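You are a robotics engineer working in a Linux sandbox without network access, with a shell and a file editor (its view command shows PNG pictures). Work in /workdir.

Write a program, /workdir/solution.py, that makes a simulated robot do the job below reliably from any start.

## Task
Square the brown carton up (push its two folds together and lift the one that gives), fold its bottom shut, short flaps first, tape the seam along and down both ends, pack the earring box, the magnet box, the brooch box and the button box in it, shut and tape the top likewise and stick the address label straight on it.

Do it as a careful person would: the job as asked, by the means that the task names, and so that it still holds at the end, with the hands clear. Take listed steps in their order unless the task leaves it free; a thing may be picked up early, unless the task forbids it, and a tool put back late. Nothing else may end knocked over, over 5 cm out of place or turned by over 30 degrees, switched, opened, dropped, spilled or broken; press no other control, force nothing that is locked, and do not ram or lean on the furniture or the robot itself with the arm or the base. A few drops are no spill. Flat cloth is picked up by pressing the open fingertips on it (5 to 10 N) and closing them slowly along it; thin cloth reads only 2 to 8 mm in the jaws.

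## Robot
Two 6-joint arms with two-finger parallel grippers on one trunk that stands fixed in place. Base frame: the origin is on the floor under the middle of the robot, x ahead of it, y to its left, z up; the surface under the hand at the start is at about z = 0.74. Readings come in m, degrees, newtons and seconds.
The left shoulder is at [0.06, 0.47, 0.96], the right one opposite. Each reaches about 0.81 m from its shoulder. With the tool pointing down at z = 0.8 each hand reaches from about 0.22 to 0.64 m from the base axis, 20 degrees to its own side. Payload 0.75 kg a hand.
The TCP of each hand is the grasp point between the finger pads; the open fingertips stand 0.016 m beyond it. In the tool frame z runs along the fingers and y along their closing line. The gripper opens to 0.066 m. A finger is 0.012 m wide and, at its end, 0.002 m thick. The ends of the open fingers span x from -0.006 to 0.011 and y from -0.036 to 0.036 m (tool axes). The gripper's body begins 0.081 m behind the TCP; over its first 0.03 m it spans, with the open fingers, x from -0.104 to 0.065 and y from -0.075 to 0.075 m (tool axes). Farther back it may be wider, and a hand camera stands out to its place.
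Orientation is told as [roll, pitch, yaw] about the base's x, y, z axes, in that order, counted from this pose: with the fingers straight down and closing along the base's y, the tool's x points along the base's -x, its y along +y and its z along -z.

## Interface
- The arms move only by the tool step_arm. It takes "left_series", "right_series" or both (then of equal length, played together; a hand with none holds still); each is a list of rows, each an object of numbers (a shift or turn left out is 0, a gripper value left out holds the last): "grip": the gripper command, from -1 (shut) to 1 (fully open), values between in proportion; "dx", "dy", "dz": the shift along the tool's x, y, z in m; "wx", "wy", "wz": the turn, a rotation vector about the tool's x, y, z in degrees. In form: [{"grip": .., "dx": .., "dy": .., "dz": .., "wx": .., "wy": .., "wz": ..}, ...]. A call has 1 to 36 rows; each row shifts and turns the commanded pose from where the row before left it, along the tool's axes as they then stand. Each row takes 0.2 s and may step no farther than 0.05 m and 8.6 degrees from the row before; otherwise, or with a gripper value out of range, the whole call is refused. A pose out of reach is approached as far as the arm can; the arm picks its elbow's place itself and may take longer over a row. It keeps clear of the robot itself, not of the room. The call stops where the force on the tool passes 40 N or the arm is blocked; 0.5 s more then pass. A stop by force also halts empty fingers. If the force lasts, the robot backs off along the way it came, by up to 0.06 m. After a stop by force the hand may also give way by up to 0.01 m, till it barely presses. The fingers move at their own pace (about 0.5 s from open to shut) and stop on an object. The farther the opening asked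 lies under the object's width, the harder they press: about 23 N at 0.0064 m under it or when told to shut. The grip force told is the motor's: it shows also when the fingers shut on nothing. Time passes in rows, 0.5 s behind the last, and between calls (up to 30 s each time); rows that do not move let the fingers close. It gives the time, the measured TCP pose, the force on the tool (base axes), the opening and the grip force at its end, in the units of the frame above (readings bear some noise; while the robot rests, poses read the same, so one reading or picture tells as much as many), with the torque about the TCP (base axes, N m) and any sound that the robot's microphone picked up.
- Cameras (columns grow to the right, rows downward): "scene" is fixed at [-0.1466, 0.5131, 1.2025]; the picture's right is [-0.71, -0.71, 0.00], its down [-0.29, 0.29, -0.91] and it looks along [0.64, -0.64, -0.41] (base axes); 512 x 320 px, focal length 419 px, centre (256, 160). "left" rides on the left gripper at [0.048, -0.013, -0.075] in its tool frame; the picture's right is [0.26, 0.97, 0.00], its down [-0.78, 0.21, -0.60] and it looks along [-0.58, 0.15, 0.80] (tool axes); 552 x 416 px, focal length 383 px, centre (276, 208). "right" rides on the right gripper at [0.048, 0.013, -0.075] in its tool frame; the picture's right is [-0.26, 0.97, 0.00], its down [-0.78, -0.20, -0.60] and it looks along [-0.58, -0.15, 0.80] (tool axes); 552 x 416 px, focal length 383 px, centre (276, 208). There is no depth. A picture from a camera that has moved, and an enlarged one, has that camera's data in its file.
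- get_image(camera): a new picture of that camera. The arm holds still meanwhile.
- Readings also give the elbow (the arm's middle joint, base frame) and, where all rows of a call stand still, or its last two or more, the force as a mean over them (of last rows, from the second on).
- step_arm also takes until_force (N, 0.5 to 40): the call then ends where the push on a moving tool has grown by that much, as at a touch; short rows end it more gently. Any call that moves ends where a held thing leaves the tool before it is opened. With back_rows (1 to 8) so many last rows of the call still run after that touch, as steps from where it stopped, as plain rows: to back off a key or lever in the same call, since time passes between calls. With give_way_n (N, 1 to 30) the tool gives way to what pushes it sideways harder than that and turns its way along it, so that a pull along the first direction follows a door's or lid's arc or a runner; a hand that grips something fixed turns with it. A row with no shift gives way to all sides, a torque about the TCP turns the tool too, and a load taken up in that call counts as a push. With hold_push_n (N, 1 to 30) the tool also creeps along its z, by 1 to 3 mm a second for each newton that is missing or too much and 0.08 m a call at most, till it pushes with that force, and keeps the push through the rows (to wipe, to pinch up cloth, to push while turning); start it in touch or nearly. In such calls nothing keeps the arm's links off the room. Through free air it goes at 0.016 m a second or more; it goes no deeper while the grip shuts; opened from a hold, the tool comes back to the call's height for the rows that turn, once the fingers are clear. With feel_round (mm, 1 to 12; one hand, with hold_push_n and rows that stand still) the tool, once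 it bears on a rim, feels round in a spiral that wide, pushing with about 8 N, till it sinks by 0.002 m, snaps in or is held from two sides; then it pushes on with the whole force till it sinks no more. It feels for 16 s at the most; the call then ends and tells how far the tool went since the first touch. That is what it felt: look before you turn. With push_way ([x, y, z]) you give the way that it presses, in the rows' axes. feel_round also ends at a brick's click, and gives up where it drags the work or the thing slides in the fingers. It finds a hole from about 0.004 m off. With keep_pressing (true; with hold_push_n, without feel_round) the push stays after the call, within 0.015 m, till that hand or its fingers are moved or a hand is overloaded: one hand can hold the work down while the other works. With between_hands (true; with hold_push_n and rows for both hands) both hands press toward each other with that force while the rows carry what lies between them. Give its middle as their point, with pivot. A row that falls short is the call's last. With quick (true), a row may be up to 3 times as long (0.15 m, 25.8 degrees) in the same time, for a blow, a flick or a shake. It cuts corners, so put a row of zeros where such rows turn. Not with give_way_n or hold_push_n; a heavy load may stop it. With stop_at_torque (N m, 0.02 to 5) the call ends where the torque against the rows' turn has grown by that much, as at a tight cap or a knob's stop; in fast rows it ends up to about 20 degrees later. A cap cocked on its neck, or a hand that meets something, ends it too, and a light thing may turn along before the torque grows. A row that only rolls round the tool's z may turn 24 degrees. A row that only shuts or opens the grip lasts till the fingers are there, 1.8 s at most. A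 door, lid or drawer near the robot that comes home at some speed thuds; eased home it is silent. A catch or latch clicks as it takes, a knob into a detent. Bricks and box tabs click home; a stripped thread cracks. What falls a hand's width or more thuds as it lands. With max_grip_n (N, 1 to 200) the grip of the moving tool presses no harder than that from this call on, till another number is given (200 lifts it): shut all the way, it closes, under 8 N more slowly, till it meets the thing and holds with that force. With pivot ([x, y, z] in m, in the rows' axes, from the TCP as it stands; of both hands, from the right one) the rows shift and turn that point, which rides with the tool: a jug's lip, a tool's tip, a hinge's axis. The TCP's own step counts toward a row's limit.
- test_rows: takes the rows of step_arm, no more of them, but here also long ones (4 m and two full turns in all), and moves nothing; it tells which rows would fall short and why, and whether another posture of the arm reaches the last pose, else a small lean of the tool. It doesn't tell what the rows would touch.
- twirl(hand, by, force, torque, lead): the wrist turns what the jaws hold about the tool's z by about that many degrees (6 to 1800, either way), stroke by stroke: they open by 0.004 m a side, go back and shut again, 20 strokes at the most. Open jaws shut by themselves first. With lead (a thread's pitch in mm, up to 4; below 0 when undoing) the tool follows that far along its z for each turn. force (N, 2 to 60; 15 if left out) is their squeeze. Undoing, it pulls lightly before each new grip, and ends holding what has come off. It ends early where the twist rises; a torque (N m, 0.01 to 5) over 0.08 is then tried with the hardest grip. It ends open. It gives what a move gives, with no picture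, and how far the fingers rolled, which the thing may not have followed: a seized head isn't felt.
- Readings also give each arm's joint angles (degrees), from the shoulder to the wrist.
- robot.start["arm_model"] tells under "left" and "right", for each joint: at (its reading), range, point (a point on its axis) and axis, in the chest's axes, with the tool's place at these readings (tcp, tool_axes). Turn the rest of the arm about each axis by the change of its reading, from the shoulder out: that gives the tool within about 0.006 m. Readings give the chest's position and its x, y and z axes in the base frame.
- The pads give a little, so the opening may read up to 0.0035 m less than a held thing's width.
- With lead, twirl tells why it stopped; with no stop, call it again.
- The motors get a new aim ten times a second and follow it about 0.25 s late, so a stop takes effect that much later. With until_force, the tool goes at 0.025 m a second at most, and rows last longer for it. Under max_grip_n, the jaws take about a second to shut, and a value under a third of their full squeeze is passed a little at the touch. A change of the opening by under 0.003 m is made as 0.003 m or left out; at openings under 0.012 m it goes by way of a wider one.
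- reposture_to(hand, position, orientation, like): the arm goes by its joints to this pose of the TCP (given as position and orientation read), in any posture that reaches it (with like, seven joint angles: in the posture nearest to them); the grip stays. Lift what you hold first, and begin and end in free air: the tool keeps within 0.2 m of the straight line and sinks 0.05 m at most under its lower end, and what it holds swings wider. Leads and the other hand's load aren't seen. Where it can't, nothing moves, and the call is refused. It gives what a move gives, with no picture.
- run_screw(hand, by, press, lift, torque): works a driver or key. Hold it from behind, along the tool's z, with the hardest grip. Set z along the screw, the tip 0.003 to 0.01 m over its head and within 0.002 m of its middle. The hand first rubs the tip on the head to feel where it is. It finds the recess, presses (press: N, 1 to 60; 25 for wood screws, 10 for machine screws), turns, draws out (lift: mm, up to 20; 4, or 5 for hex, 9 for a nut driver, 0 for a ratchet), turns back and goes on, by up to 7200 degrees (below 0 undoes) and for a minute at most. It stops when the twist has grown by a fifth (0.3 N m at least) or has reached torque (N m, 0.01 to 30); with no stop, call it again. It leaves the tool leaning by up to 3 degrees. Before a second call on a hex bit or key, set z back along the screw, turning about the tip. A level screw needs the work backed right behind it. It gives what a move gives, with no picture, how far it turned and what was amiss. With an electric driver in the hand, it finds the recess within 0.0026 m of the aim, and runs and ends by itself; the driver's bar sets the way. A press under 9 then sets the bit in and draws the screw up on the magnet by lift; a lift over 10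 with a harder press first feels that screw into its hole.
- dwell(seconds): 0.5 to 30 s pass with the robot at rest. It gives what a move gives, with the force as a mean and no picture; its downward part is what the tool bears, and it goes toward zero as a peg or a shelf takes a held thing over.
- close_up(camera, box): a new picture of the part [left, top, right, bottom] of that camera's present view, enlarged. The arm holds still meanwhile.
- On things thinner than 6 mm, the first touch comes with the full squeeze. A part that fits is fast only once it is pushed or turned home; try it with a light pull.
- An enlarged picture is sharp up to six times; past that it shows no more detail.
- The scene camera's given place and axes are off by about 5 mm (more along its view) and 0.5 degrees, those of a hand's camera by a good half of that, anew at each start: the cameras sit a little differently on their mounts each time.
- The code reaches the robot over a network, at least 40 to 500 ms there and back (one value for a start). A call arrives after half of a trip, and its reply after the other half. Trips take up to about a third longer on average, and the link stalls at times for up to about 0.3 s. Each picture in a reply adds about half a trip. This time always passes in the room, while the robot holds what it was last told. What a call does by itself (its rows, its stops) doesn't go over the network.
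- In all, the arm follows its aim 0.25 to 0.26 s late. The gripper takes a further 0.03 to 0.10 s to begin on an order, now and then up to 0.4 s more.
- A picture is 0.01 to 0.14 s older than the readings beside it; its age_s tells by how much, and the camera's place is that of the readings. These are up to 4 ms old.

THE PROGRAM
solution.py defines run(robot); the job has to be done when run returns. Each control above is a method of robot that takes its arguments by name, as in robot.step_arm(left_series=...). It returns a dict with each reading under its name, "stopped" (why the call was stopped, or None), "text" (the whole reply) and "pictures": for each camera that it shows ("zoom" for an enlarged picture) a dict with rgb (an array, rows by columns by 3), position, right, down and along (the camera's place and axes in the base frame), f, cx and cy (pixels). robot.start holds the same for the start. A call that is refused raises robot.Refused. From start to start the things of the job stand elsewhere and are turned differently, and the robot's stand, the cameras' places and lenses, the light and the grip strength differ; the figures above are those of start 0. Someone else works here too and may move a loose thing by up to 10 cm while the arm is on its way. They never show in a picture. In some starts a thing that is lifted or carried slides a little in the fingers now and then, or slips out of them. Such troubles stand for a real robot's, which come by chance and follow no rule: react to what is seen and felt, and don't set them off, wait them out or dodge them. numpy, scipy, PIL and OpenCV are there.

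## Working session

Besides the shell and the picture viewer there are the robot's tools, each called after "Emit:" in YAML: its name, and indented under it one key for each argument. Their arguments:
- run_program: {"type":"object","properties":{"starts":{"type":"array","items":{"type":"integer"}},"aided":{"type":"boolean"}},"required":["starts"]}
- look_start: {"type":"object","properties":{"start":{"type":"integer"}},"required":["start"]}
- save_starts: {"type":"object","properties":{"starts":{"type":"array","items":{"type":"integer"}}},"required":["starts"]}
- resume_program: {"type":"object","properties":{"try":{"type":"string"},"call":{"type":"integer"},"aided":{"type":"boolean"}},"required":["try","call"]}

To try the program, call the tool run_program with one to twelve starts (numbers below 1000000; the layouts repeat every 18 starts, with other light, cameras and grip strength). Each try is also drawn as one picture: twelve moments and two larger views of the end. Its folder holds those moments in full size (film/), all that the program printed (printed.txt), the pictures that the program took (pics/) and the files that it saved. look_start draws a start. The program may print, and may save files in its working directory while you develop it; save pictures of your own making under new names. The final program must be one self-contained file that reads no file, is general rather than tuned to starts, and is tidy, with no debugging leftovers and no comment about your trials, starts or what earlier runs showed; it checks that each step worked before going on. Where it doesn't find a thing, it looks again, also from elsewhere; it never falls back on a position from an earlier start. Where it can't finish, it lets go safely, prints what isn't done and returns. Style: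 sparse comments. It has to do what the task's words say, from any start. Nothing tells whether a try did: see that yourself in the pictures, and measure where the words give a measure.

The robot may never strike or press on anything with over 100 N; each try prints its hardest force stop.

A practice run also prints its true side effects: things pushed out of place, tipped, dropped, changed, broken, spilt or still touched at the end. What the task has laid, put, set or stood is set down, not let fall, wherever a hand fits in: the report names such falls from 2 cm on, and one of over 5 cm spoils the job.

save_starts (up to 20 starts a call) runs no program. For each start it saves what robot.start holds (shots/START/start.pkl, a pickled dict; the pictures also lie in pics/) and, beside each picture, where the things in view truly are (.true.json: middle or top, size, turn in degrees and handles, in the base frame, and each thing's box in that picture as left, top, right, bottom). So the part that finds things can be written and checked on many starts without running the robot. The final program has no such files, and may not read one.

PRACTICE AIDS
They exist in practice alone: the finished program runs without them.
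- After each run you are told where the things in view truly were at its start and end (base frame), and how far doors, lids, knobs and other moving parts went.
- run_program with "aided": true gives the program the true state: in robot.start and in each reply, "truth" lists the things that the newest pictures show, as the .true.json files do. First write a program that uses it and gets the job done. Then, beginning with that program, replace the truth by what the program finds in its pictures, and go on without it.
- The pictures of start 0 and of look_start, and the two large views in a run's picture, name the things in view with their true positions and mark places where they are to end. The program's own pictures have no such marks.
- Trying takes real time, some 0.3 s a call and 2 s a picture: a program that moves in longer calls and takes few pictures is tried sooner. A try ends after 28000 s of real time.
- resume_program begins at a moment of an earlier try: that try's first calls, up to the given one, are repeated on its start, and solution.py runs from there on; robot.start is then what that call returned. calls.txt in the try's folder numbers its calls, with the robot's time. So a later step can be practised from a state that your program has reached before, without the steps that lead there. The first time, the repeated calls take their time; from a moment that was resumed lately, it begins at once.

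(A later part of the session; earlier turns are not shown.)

```bash
cd /workdir && wc -l src/*.py && ls runs | tail -15
```

```text
   191 src/10_core.py
   291 src/12_robot.py
   221 src/13_things.py
   181 src/14_plan.py
   157 src/20_calib.py
   172 src/25_fit.py
   201 src/30_see.py
   322 src/40_job.py
   172 src/42_square.py
   210 src/45_tape.py
    90 src/48_label.py
   108 src/49_work.py
  2316 total
082_start26
083_start26
084_start26
085_start26
086_start19
086_start20
086_start23
086_start30
086_start32
086_start33
086_start34
086_start36
086_start40
086_start43
086_start45
```

```bash
cd /workdir && cat src/45_tape.py
```

```text
    # ------------------------------------------------------------ tape

    def press(self, hand, pose, force, at, most=0.018):
        """Pushes at a point with that force, wherever the surface proves to be; gives its distance beyond the point."""
        arm, way, beyond = self.arms[hand], unit(force), 0.0
        for attempt in range(3):
            self.move(**{hand: arm.bearing(pose + beyond * way, force, at)}, step=0.008, rest=1)
            found = (arm.now @ pose.inv @ at - at) @ way
            if abs(min(found, most) - beyond) < 0.002:
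                break
            beyond = np.clip(found, -0.012, most)
        return beyond

    def lift_off(self, *hands, height=0.04):
        self.move(**{hand: self.arms[hand].now + height * Z for hand in hands}, step=0.015, rest=1)

    def take_gun(self):
        arm = self.right

        def way(askew, tilt):
            pose = self.things['gun'].pose @ Pose((-0.05, -0.017, -0.005), spin(2, askew) @ spin(1, -tilt) @ spin(2, 180) @ DOWN)
            return {'right': [pose + 0.07 * Z, pose]}

        options = [(abs(askew) / 40 + (48 - tilt) / 40, askew, tilt) for askew in range(-12, 13, 3) for tilt in (48, 42)]
        for attempt in range(4):
            above, on = way(*self.reach('gun', way, options, 'pick the tape gun up', 0.055, ['table'], lambda: {'gun': None}))['right']
            self.move(right=on, step=0.01, rest=1)
            if abs(self.grip('right', 0, rest=4, max_grip_n=200) - 0.022) < 0.005:
                self.hold('right', 'gun', self.things['gun'].at(arm.now @ GUN_GRIP.inv))
                arm.weight, arm.centre_of_mass = 4.5, GUN_GRIP.inv @ vec(0.03, 0, 0)
                self.move(right=on + 0.1 * Z, step=0.008, rest=2)
                if self.holds('right'):
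                    return
            self.let_go('right', 0.055)
            self.lift_off('right', height=0.07)
            self.observe('gun')
        raise Trouble('the tape gun cannot be picked up')

    def return_gun(self):
        self.sight_gun()

        def way(dx, dy, askew):
            place = flat(*self.gun_home.p[:2] + (dx, dy), heading(self.gun_home.R[:, 0]) + askew, self.gun_home.p[2])
            hanging = place @ self.right.load[1].pose.inv
            if self.room_for(Thing(place, GUN), name='gun') > 0.005:
                return {'right': [hanging + 0.08 * Z, hanging + 0.02 * Z, hanging.about(hanging.p, place.R[:, 1] * 9)]}

        options = [(abs(a) / 60 + np.hypot(dx, dy) * 15, dx, dy, a)
                   for dx, dy, a in product((0, -0.02, 0.02), (0, -0.02, 0.02), range(-15, 16, 5))]
        poses = way(*self.enter(way, options, 'put the tape gun back', touch=['table']))['right']
        self.settle('right')
        self.move(right=poses[1:], step=0.006, rest=2)
        self.let_go('right', 0.055)
        self.things['gun'].pose = flat(*self.things['gun'].pose.p[:2], self.things['gun'].yaw, self.gun_home.p[2])
        self.lift_off('right', height=0.08)
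        self.observe('gun')

    def stow_gun(self):
        for attempt in range(3):
            if not self.right.load:
                shift, angle = self.things['gun'].pose.apart(self.gun_home)
                if shift < 0.04 and angle < 24:
                    return
                self.take_gun()
            self.return_gun()
        raise Trouble('the tape gun does not come to lie where it was')

    def gun_way(self, *legs):
        """The right tool's poses, when the gun stands pitched over the seam with its roller at these places of the lid's frame."""
        return [self.carton.lid @ with_point(spin(1, pitch) @ spin(0, 90), ROLLER, vec(u, *(v or [0]), z)) @ self.right.load[1].pose.inv
                for leg in legs for u, z, pitch, *v in leg]

    def sight_gun(self):
        """Measures how the gun has come to lie in the fingers, holding it upright over the carton."""
        options = [(abs(pitch - 80) / 100 + z, u, z, pitch) for u, z, pitch in product((0.13, 0.05), (0.09, 0.12), (80, 60))]
        self.enter(lambda *stop: {'right': self.gun_way([stop])}, options, 'hold the gun up')
        self.observe('gun')

    def roll(self, leg, force, give=0.0):
        """Rolls along with a force in the lid's frame, under which the gun gives that much in the fingers."""
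        lid, poses = self.carton.lid, self.gun_way(leg)
        points, force = [lid @ vec(u, 0, z) for u, z, _ in leg], lid.R @ force
        give += max(self.press('right', poses[0] + give * unit(force), force, points[0], 0.003), -0.002)
        for pose, at in zip(poses, points):
            self.move(right=self.right.bearing(pose + give * unit(force), force, at), step=0.008, twist=4)
            print('     ', np.round(lid.inv @ at * 1000), np.round(lid.inv @ self.known('gun').pose @ ROLLER * 1000), round(give * 1000), self.right.gap, self.right.force)
            if norm(self.known('gun').pose @ ROLLER - at) > 0.03 or not 0.018 < self.right.gap < 0.026:
                raise Trouble('the tape gun is caught or lost')

    def steady(self, way, options, gap, force, gun_poses):
        """The left hand bears down on the carton, clear of the gun; way gives its axes, its point and the place for that."""
        def poses(*choices):
            R, point, at = way(*choices)
            on = self.carton.lid @ with_point(R, point, at)
            return {'left': [on + Z * (0.035 if at[1] else 0.08), on]}

        beside = self.right.track([self.right.goal] + gun_poses, self.right.q)[::2]
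        choices = self.enter(poses, options, 'hold the carton', gap, ['carton'], {'carton': self.carton.folded(0, 90)}, beside)
        self.settle('left')
        self.steadied = True
        self.press('left', poses(*choices)['left'][1], -force * Z, self.carton.lid @ way(*choices)[2])
        self.things['carton'] = self.carton.folded(0, 90)

    def hold_seam(self, gun_poses):
        options = [(abs(u + 0.06) * 10 + abs(lean - 42) / 50, u, lean) for u in (-0.06, -0.07) for lean in (42, 35, 50)]
        self.steady(lambda u, lean: (spin(1, -lean) @ DOWN, TIP + 0.006 * X, u * X), options, 0.066, 16, gun_poses)

    def hold_edge(self, gun_poses):
        """A fingertip would dig into the board, so the back of a finger lies on the upper edge."""
        def way(u, azimuth, lean, side):
            R = spin(2, azimuth) @ spin(1, -lean) @ DOWN @ spin(2, 90 * side)
            return R, vec(0.003, -0.015 * side, -0.016), vec(u, Carton.SIDE - 0.003, 0)

        options = [(abs(u) * 3 + (lean - 72) / 50 + (azimuth + 90) / 200, u, azimuth, lean, side)
                   for u, azimuth, lean, side in product((-0.02, 0, 0.03), (-45, -55, -65, -75), (72, 77), (1, -1))]
        self.steady(way, options, 0.0, 18, gun_poses)

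    def release(self):
        if self.steadied:
            self.steadied = False
            self.lift_off('left')

    def tear_off(self, poses):
        for pose in poses:
            self.move(right=pose, step=0.008, twist=4)
            if 'snap' in self.reading['text']:
                break
        self.unrolling = False
        self.release()
        self.lift_off('right')

    def tape(self):
        """Up the far end, along the seam and down the near end; the roller goes round the edges in the air."""
        end, top = Carton.END + ROLLER_RADIUS, ROLLER_RADIUS
        start = [(end + 0.02, -0.042, 85)]
        up = [(end, z, 85) for z in (-0.042, -0.022, -0.003)]
        over = [(end, 0.026, 85), (0.086, 0.024, 82)]
        first = [(u, top, 81) for u in (0.086, 0.07, 0.05, 0.03)]
        second = [(0.03 - 0.03 * k, top, 81 - 9 * k) for k in range(5)]
        last = [(-0.09, top, 45), (-0.104, top, 39)]

        def near_end(pitch):
            return ([(0.005 - end, top + 0.003, 35), (-end - 0.009, 0.01, 32), (-end - 0.006, -0.01, pitch)],
                    [(-end, z, pitch) for z in (-0.012, -0.03, -0.045, -0.06, -0.076)],
                    [(-0.133 - 0.005 * k, 0.011 * k - 0.07, min(pitch + 3 + 3 * k, 60), -0.009 * k) for k in range(11)])

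        self.sight_gun()
        around, down, away = near_end(*self.reach(
            'carton', lambda pitch: {'right': self.gun_way(start, up, over, first, second, *near_end(pitch))},
            [((pitch - 28) / 12, pitch) for pitch in (28, 31, 34, 37)], 'tape the seam', None, ['table'], lambda: {'carton': self.carton.folded(0, 90)}))
        self.hold_seam(self.gun_way(up, over, first))
        self.unrolling = True
        self.roll(up, -6 * X, 0.007)
        self.move(right=self.gun_way(over), step=0.008)
        self.roll(first, -11 * Z)
        self.release()
        self.withdraw('left')
        self.roll(second, -10 * Z, 0.002)
        self.hold_edge(self.gun_way(last, around, down, away))
        self.roll(last, -7 * Z, 0.002)
        self.move(right=self.gun_way(around), step=0.005)
        self.roll(down, 6 * X, 0.008)
        self.tear_off(self.gun_way(away))

    def tape_on(self, face, steps):
        """Whether tape, which is redder than the board, lies across the middle line of a face at all these steps along it."""
        grid = face @ np.array([[(step, v, 0) for v in (-0.01, 0.01, -0.055, 0.055)] for step in steps])
        patch = Thing(face @ Pose((np.mean(steps), 0, 0.005)), [((-np.ptp(steps) / 2, -0.06, 0), (np.ptp(steps) / 2, 0.06, 0))])
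        patch.face = face.R[:, 2]
        found, views, cameras = np.zeros(len(steps), bool), [], (*HANDS, 'scene')
        for attempt in range(4):
            for view in self.glance(patch, 0.03, cameras):
                pixels, tones = view.project(grid), chroma(view)
                red = view.sample(tones[..., 0] - tones[..., 1], pixels)
                shown = view.shows(grid) & (view.tint('brown', pixels) > 0.3)
                board = np.where(shown[:, 2:], red[:, 2:], -9).max(1)
                found |= shown[:, :2].all(1) & (board > -9) & (red[:, :2].min(1) - board > 0.13)
                print('      tape', view.name, np.round(red[:, :2].min(1) - board, 2), shown.sum(1))
                views.append(view)
            if found.all() or attempt == 3:
                return found.all()
            cameras = self.look_at(patch, views)

    def is_taped(self):
        lid = self.carton.lid
        return self.tape_on(lid, np.linspace(-0.09, 0.09, 13)) and all(
            self.tape_on(lid @ Pose(end * Carton.END * X, spin(1, 90 * end)), end * vec(0.015, 0.027, 0.04)) for end in (-1, 1))

    def station(self):
        return [(abs(dx) * 15 + abs(dy) * 15, max(0.412, self.edge + 0.115) + dx, dy - 0.135, -42) for dx, dy in product((0, -0.015), (0, -0.015))]

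    def seal(self):
        roll = self.carton.roll
        done = self.carton.upper[::2].min() > 65 and self.is_taped()
        if not done:
            self.bring(roll, self.station())
            self.take_gun()
            self.tape()
        self.things['carton'] = self.carton.folded(0, 90).folded(1, 90)
        self.carton.taped |= {roll}
        try:
            self.withdraw('left')
            self.observe('carton')
            self.stow_gun()
            done = done or self.is_taped()
        finally:
            self.carton.taped -= {roll} if not done else set()
        if not done:
            raise Trouble('the tape does not cover the seam')
```

```bash
cd /workdir && cat src/48_label.py src/49_work.py src/14_plan.py
```

```text
    # ------------------------------------------------------------ label

    PINCHES = [(abs(tilt - 22) / 50, tilt, twist) for tilt in (22, 28, 35) for twist in (90, -90)]

    def pinched(self, tilt):
        """The frame of the label on the feeder, once the fingers have bent its free end up."""
        return self.things['feeder'].pose @ with_point(spin(2, 90) @ spin(1, tilt), 0.014 * X, vec(0, -0.0695, 0.0755))

    def pinch_way(self, tilt, twist):
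        on = self.pinched(tilt) @ with_point(spin(1, -90) @ DOWN @ spin(2, twist), TIP, 0.014 * X)
        back = -self.things['feeder'].pose.R[:, 1]
        return {'left': [on + 0.04 * back + 0.004 * Z, on, on + 0.008 * back + 0.035 * Z, on + 0.03 * back + 0.08 * Z]}

    def take_label(self):
        self.pinch = self.reach('feeder', self.pinch_way, self.PINCHES, 'take the label', 0.022)
        _, on, *away = self.pinch_way(*self.pinch)['left']
        self.move(left=on, step=0.008, rest=1)
        self.settle('left')
        self.grip('left', 0, rest=4, max_grip_n=200)
        self.hold('left', 'label', Label(self.left.now @ on.inv @ self.pinched(self.pinch[0]), 14))
        self.move(left=away, step=0.008, rest=1)

    def return_label(self):
        way = lambda: {'left': self.pinch_way(*self.pinch)['left'][::-1]}
        self.enter(way, [(0,)], 'put the label back', touch=['feeder'])
        self.along(way(), np.s_[1:3], step=0.008, rest=1)
        self.let_go('left', 0.022)
        self.along(way(), np.s_[3:], step=0.005, rest=1)

    def label_way(self, side, tilt):
        """The label's far end comes down first, and the rest is laid down in an arc round it."""
        label = self.left.load[1]
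        touching = with_point(spin(1, tilt), label.pose.inv @ label.joints()[-1].p, 0 * Z)
        arc = [Pose((-np.sqrt(0.1128 ** 2 - z * z), 0, z), touching.R) for z in np.linspace(touching.p[2], 0.016, 7)]
        place = self.carton.lid @ Pose((Label.LONG / 2, side * 0.034, 0))
        return {'left': [place @ pose @ label.pose.inv for pose in [touching + 0.025 * Z, touching + 0.003 * Z] + arc[1:]]}

    def dab(self, lean, u, v):
        """The right fingertips, 0.04 apart, stand on either side of this place, counted from the label's middle."""
        middle = flat(*self.things['label'].middle.p[:2], self.carton.yaw, self.carton.lid.p[2])
        return middle @ with_point(spin(0, lean) @ spin(2, 90) @ DOWN, TIP + 0.006 * X, vec(u, v, 0))

    def press_label(self):
        """Holds the far half of the label down; gives the lean, and how far the surface lies beyond its aim."""
        way = lambda lean: {'right': [self.dab(lean, 0.025, 0) + Z * up for up in (0.04, 0)]}
        options = [(abs(lean - 30) / 100, lean) for lean in (30, 20, 40)]
        lean, = self.enter(way, options, 'press the label down', 0.04, ['carton', 'label'], beside=[self.left.q])
        self.settle('right')
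        on = self.dab(lean, 0.025, 0)
        return lean, self.press('right', on, -12 * Z, on @ TIP, 0.008)

    def lay_label(self):
        options = [(abs(tilt - 27) / 40 + 0.1 * (side > 0), side, tilt) for side in (1, -1) for tilt in (27, 33, 40)]
        self.enter(self.label_way, options, 'hold the label up', touch=['carton'])
        self.observe('label')
        side, tilt = self.reach('carton', self.label_way, options, 'lay the label')
        poses = self.label_way(side, tilt)['left']
        self.move(left=poses[1], step=0.008, rest=1)
        self.settle('left')
        self.move(left=poses[2:], step=0.006, rest=1)
        self.settle('left')
        self.left.load, self.left.held = None, np.zeros((0, 4))
        self.things['label'] = Label(self.carton.lid @ Pose((-Label.LONG / 2, side * 0.034, 0.0003)))
        try:
            self.press_label()
        finally:
            self.move(left=poses[-1] + 0.004 * Z, grip=-0.6, rest=3)
            self.move(left=poses[-1] + 0.008 * Z - 0.045 * self.carton.lid.R[:, 0], step=0.005, rest=1)
        self.lift_off('right', height=0.03)
        self.withdraw('left')

    def stick_label(self):
        if 'label' not in self.things:
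            self.bring(-180, self.station(), near=0.03)
            if not self.left.load:
                self.take_label()
            self.lay_label()
        self.observe('label')
        lean, beyond = self.press_label()
        for v, u in product((0.022, 0, -0.024), (0.028, 0.009, -0.009, -0.028)):
            on = self.dab(lean, u, v) - beyond * Z
            self.move(right=[self.right.now + 0.015 * Z, on + 0.015 * Z, on, self.right.bearing(on, -12 * Z, on @ TIP)], step=0.012, rest=2)
        self.lift_off('right')
        self.observe('carton')
        self.observe('label')
        label = self.things['label']
        outside = np.abs(self.carton.lid.inv @ label.corner_points()) - (Carton.END, Carton.SIDE, 0.002)
        if outside.max() > 0.003 or abs(wrap(label.yaw - self.carton.yaw, 90)) > 5:
            raise Trouble('the label does not lie straight on the top')

    # ------------------------------------------------------------ the whole

    PACKING = [(abs(y - 0.04) * 4 + (0.385 - x) * 4 + abs(yaw + 84) / 150, x, y, yaw)
               for x, y, yaw in product((0.385, 0.37), (0.04, 0.03), (-84, -77))]

    def open_carton(self):
        """The carton as it will stand to be packed."""
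        place = self.PACKING[0][1:]
        return self.carton.sheared(90).resting(*place, 0).folded(0, -35).folded(1, 0).resting(*place, 0)

    def clear_boxes(self):
        for attempt in range(8):
            waiting = [name for name in BOXES if self.things[name].pose.p[1] < 0.195
                       or not self.can_take(name, 'left', True, {'carton': self.open_carton()}, 0.3 if attempt < 5 else 0.1)]
            if not waiting:
                return
            self.park(max(waiting, key=lambda name: self.things[name].pose.p[1] + bool(self.can_take(name, 'left'))))

    def erect(self):
        if self.carton.roll == 90:
            self.square()
        self.bring(0, self.bench())

    def fill(self):
        for name in BOXES:
            for attempt in range(3):
                if name in self.things:
                    spread = self.carton.upper[::2].max() < -28
                    self.bring(-180, self.PACKING, near=0.025 if spread else 0.01)
                    if not spread:
                        self.long_flaps(-75)
                    self.pack(name)
            if name in self.things:
                raise Trouble(f'the {name} does not get into the carton')

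    def steps(self):
        return [('find the things', self.explore), ('make room', self.clear_boxes), ('square the carton up', self.erect),
                ('fold the bottom shut', lambda: self.shut(self.bench())), ('tape the bottom', self.seal),
                ('turn the carton over', lambda: self.bring(-180, self.bench())), ('pack the boxes', self.fill),
                ('fold the top shut', lambda: self.shut(self.PACKING)), ('tape the top', self.seal), ('stick the label on', self.stick_label)]

    def back_off(self, hand):
        """Takes the hand off whatever it touches; tape that is being laid is drawn out till it tears."""
        arm, room = self.arms[hand], Room(self, hand)
        if self.unrolling and self.holder('gun') is arm:
            u, _, z = self.carton.lid.inv @ self.known('gun').pose @ ROLLER
            out = arm.now + self.carton.lid.R[:, 0] * np.sign(u) * 0.025 * (z < 0.005)
            self.move(right=[out, out + 0.15 * Z], step=0.008, rest=1)
        elif room.clearance(arm.q)[0] < 0.02:
            ways = [Z] if arm.load or self.steadied else [unit(up * Z - arm.now.R[:, 2]) for up in (0.4, 0.1, 9)]
            goals = [arm.inverse(arm.now + length * way, arm.q) for length in (0.04, 0.02, 0) for way in ways]
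            self.swing(**{hand: max(goals, key=lambda q: (arm.margin(q) > -2, min(room.clearance(q)[0], 0.01)))}, pace=2, rest=1)

    def find_load(self, hand):
        """Checks that the hand still has what it held, and else looks where that has fallen."""
        name, thing = self.arms[hand].load[0], self.known(self.arms[hand].load[0])
        if name == 'label':
            if not self.succeeds(self.observe, name):
                self.let_go(hand, 0.022)
                del self.things[name]
        elif not self.holds(hand):
            self.let_go(hand, 0.055)
            self.things[name] = thing.at(flat(*thing.pose.p[:2], thing.yaw, self.gun_home.p[2] if name == 'gun' else TABLE))
            (self.find_box if name in BOXES else self.observe)(name)

    def succeeds(self, action, *arguments, **more):
        try:
            action(*arguments, **more)
            return True
        except Exception as trouble:
            print(f'{action.__name__}: {trouble}')
            return False

    def recover(self):
        """Frees the hands, finds anew what they may have moved and puts down what they hold."""
        for hand in HANDS[::-1]:
            self.succeeds(self.back_off, hand)
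        self.steadied = self.unrolling = False
        for hand, arm in self.arms.items():
            self.succeeds(self.find_load if arm.load else self.withdraw, hand)
        if 'carton' in self.things:
            self.succeeds(self.observe, 'carton', angles=[k for k in self.carton.upper_index if self.carton.play[k] > 10])
        for hand, arm in self.arms.items():
            if arm.load and arm.load[0] in BOXES:
                self.succeeds(self.put_by, hand)
        if self.holder('gun'):
            self.succeeds(self.return_gun)

    def work(self):
        """Gives the names of the steps that are not done."""
        steps, failures = self.steps(), 0
        while steps and failures < 4:
            if self.succeeds(steps[0][1]):
                steps, failures = steps[1:], 0
            else:
                failures += 1
                self.recover()
        if self.holder('label'):
            self.succeeds(self.return_label)
        for hand in HANDS:
            self.succeeds(self.withdraw, hand)
        return [name for name, _ in steps]


def run(robot):
    undone = Job(robot).work()
    print('Not done: ' + ', '.join(undone) if undone else 'The carton is packed, taped and labelled.')


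# ---------------------------------------------------------------- planning

class Room:
    """What one arm has to keep clear of; only its fingers and their load may meet what it is to touch."""

    def __init__(self, rig, hand, touch=(), instead=None, beside=None):
        self.arm = rig.arms[hand]
        blocks = {name: thing.blocks() for name, thing in {**rig.things, **(instead or {})}.items() if thing}
        self.everything = Solid([b for group in blocks.values() for b in group])
        self.untouchable = Solid([b for name, group in blocks.items() if name not in touch for b in group])
        other = rig.arms[HANDS[1 - HANDS.index(hand)]]
        beside = [other.q] if beside is None else beside
        self.others = [[np.concatenate(part) for part in zip(*(other.body(q - offset) for q in beside))] for offset in (0, other.offset)]
        self.trunk = Solid(blocks['robot'])

    def clearance(self, qs, gap=None):
        centres, radii = self.arm.body(np.atleast_2d(qs), gap)
        gaps = [solid.distance(centres[:, part].reshape(-1, 3)).reshape(len(centres), -1) - radii[part]
                for solid, part in ((self.everything, np.s_[:27]), (self.untouchable, np.s_[27:]))]
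        gaps.append(between((centres[:, :7], radii[:7]), (centres[:, 12:], radii[12:])))
        # The robot guards itself by its readings, so those need room as well.
        read = self.arm.body(np.atleast_2d(qs) - self.arm.offset, gap)[0]
        gaps.append(self.trunk.distance(read[:, 7:27].reshape(-1, 3)).reshape(len(read), -1) - radii[7:27] + 0.004)
        gaps += [between((mine, radii), other) - 0.008 for mine, other in zip((centres, read), self.others) if other]
        return np.hstack(gaps).min(1)

    def rate(self, poses, gap=None):
        """The better wrist posture for a way through the poses, as (score, joint angles); below 0 it can't be done."""
        best = -9.0, None
        for q in self.arm.postures(poses[0]):
            if self.arm.margin(q) < 0:
                continue
            qs = self.arm.track(poses, q)
            slack = min(self.arm.margin(qs) / 12, (self.arm.bend(qs).min() - 10) / 15, 1)
            if slack > max(best[0], 0) - 0.3:
                slack = min(slack, self.clearance(qs, gap).min() / 0.02)
                if slack > 0:
                    slack *= 1 - np.abs(q - self.arm.q).sum() / 4000
            if slack > best[0]:
                best = slack, qs
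        return best

    def path(self, start, goal, margin, run_up, attempts):
        """Corners of a joint space path that keeps the margin, but near its ends only what these have."""
        arm, rng = self.arm, np.random.default_rng(0)
        ends = np.array([start, goal])
        given = self.clearance(ends) - 0.002
        least = arm.uprightness(ends).min() - 0.2

        def free(a, b):
            qs = np.linspace(a, b, int(np.abs(b - a) @ arm.SWEEP / 0.015) + 2)
            way = np.abs(qs[:, None] - ends) @ arm.SWEEP
            need = np.minimum(given + 0.08 * way, np.maximum(given, 0.006) + 0.08 * np.maximum(way - run_up, 0)).min(1, initial=margin)
            return (all((self.clearance(qs[k::4]) >= need[k::4]).all() for k in range(min(4, len(qs))))
                    and arm.uprightness(qs).min() > least)

        def trace(tree, k):
            return [] if k is None else trace(tree, tree[k][1]) + [tree[k][0]]

        def grow(tree, to, reach):
            k = int((np.abs(np.array([node[0] for node in tree]) - to) @ arm.SWEEP).argmin())
            share = min(1.0, reach / (np.abs(to - tree[k][0]) @ arm.SWEEP + 1e-9))
            q = tree[k][0] + (to - tree[k][0]) * share
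            if free(tree[k][0], q):
                tree.append((q, k))
                return q

        if free(start, goal):
            return [start, goal]
        trees = [(start, None)], [(goal, None)]
        for attempt in range(attempts):
            mine, theirs = trees[attempt % 2], trees[1 - attempt % 2]
            if attempt < 16 or attempt % 6 < 2:
                near = mine[rng.integers(len(mine))][0]
                pose = arm.forward(near)
                to = arm.inverse(pose + rng.uniform(0.03, 0.1) * unit(Z - rng.random() * pose.R[:, 2] + rng.normal(size=3) * min(attempt / 60, 0.6)), near)
            else:
                spread = vec(15, 20, 20, 20, 20, 20) * rng.uniform(0.2, 1.5 + attempt / 300)
                to = start + (goal - start) * rng.integers(3) / 2 + rng.normal(size=6) * spread - vec(0, 10, 0, 0, 0, 0)
            q = grow(mine, np.clip(to, arm.LOW + vec(8, 60, 30, 8, 8, 8), arm.HIGH - 8), rng.choice([0.08, 0.25, 1.0]))
            if q is not None and grow(theirs, q, 9.0) is not None:
                corners = trace(trees[0], len(trees[0]) - 1) + trace(trees[1], len(trees[1]) - 1)[-2::-1]
                for _ in range(40):
                    i, j = sorted(rng.integers(len(corners) - 1, size=2))
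                    a, b = (corners[k] + (corners[k + 1] - corners[k]) * rng.random() for k in (i, j))
                    if i < j and len(corners) - (j - i) < 6 and free(a, b):
                        corners[i + 1:j + 1] = a, b
                    k = rng.integers(len(corners))
                    if 0 < k < len(corners) - 1 and free(corners[k - 1], corners[k + 1]):
                        del corners[k]
                return corners


def between(a, b):
    """For each sphere of a, the gap to the nearest sphere of b."""
    squares = (b[0] ** 2).sum(-1)[..., None] + (a[0] ** 2).sum(-1)[..., None, :] - 2 * b[0] @ np.swapaxes(a[0], -1, -2)
    return (np.sqrt(np.abs(squares)) - b[1][:, None]).min(-2) - a[1]


def each(value, hand):
    return value.get(hand) if isinstance(value, dict) else value


class Mover(Rig):
    """Adds moves that keep clear of the known things."""

    def __init__(self, robot):
        super().__init__(robot)
        self.things = fixtures(self)

    def travel(self, hand, q, gap=None):
        arm, room = self.arms[hand], Room(self, hand)
        pace = 0.024 if arm.load else 0.035
        if gap is not None and abs(gap - arm.gap) > 0.003:
            for where in (arm.q, q, self.home(hand)):
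                spare = [room.clearance(where, g)[0] for g in np.linspace(arm.gap, gap, 4)]
                if min(spare) > min(0.012, max(spare)) - 0.002:
                    break
            self.travel(hand, where)
            self.grip(hand, gap)
        # Now and then the arm strays from a way that passes through the straight wrist.
        for attempt in range(4):
            with suppress(Strayed):
                return None if np.array_equal(q, arm.q) else self.play({hand: self.route(room, q, pace)}, rest=1)
        raise Trouble(f'the {hand} arm does not follow its way')

    @staticmethod
    def route(room, q, pace):
        arm, track = room.arm, []
        corners = room.path(arm.q, q, 0.025, 0, 200) or room.path(arm.q, q, 0.023, 0.2, 1000) or room.path(arm.q, q, 0.01, 0.2, 3000)
        if corners is None:
            raise Trouble(f'no free way for the {arm.name} arm')
        arm.bias = np.zeros(6)
        for a, b in zip(corners, corners[1:]):
            tips = arm.body(np.linspace(a, b, 9))[0][:, 10:]
            length = np.linalg.norm(np.diff(tips, axis=0), axis=2).max(1).sum()
            track += list(np.linspace(a, b, int(max(length / pace, np.abs(b - a).max() / (200 * pace))) + 2)[1:]) + [b]
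        return track

    def choose(self, way, options, gap=None, touch=(), instead=None, beside=(), enough=0.85, least=0.0):
        """The best of the options (cost, *choices), for which way gives each hand's poses; as (choices, joint tracks)."""
        rooms, best = {}, (least, None)
        for cost, *choices in sorted(options, key=lambda option: option[0]):
            if best[1] and best[0] > enough * (1 - cost):
                break
            score, tracks, ways = 1 - cost, {}, way(*choices)
            for hand, poses in (ways or {}).items():
                if hand not in rooms:
                    rooms[hand] = Room(self, hand, touch, instead, beside)
                slack, tracks[hand] = rooms[hand].rate(poses, each(gap, hand))
                score = min(score, slack * (1 - cost))
                if score <= best[0]:
                    break
            if ways and score > best[0]:
                best = score, (choices, tracks)
        return best[1]

    def enter(self, way, options, what, gap=None, touch=(), instead=None, beside=(), enough=0.85):
        """Goes to the first poses of the best option and gives its choices; the other arm makes room unless it works beside."""
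        chosen = self.choose(way, options, gap, touch, instead, beside, enough)
        if chosen is None:
            raise Trouble(f'no way to {what}')
        choices, tracks = chosen
        for hand, other in (HANDS, HANDS[::-1]):
            if other in tracks and not len(beside):
                needed = tracks[other][:1] if hand in tracks else tracks[other]
                centres, radii = self.arms[other].body(needed)
                if between((centres, radii), self.arms[hand].body(self.arms[hand].q)).min() < 0.04:
                    self.withdraw(hand)
        for hand, qs in tracks.items():
            self.travel(hand, qs[0], each(gap, hand))
        return choices

    def home(self, hand):
        arm = self.arms[hand]
        return min(arm.postures(Pose((0.3, 0.36 * arm.side, 1.02), rpy(0, -25, 0))), key=lambda q: norm(q - arm.q))

    def withdraw(self, hand):
        self.travel(hand, self.home(hand))
```

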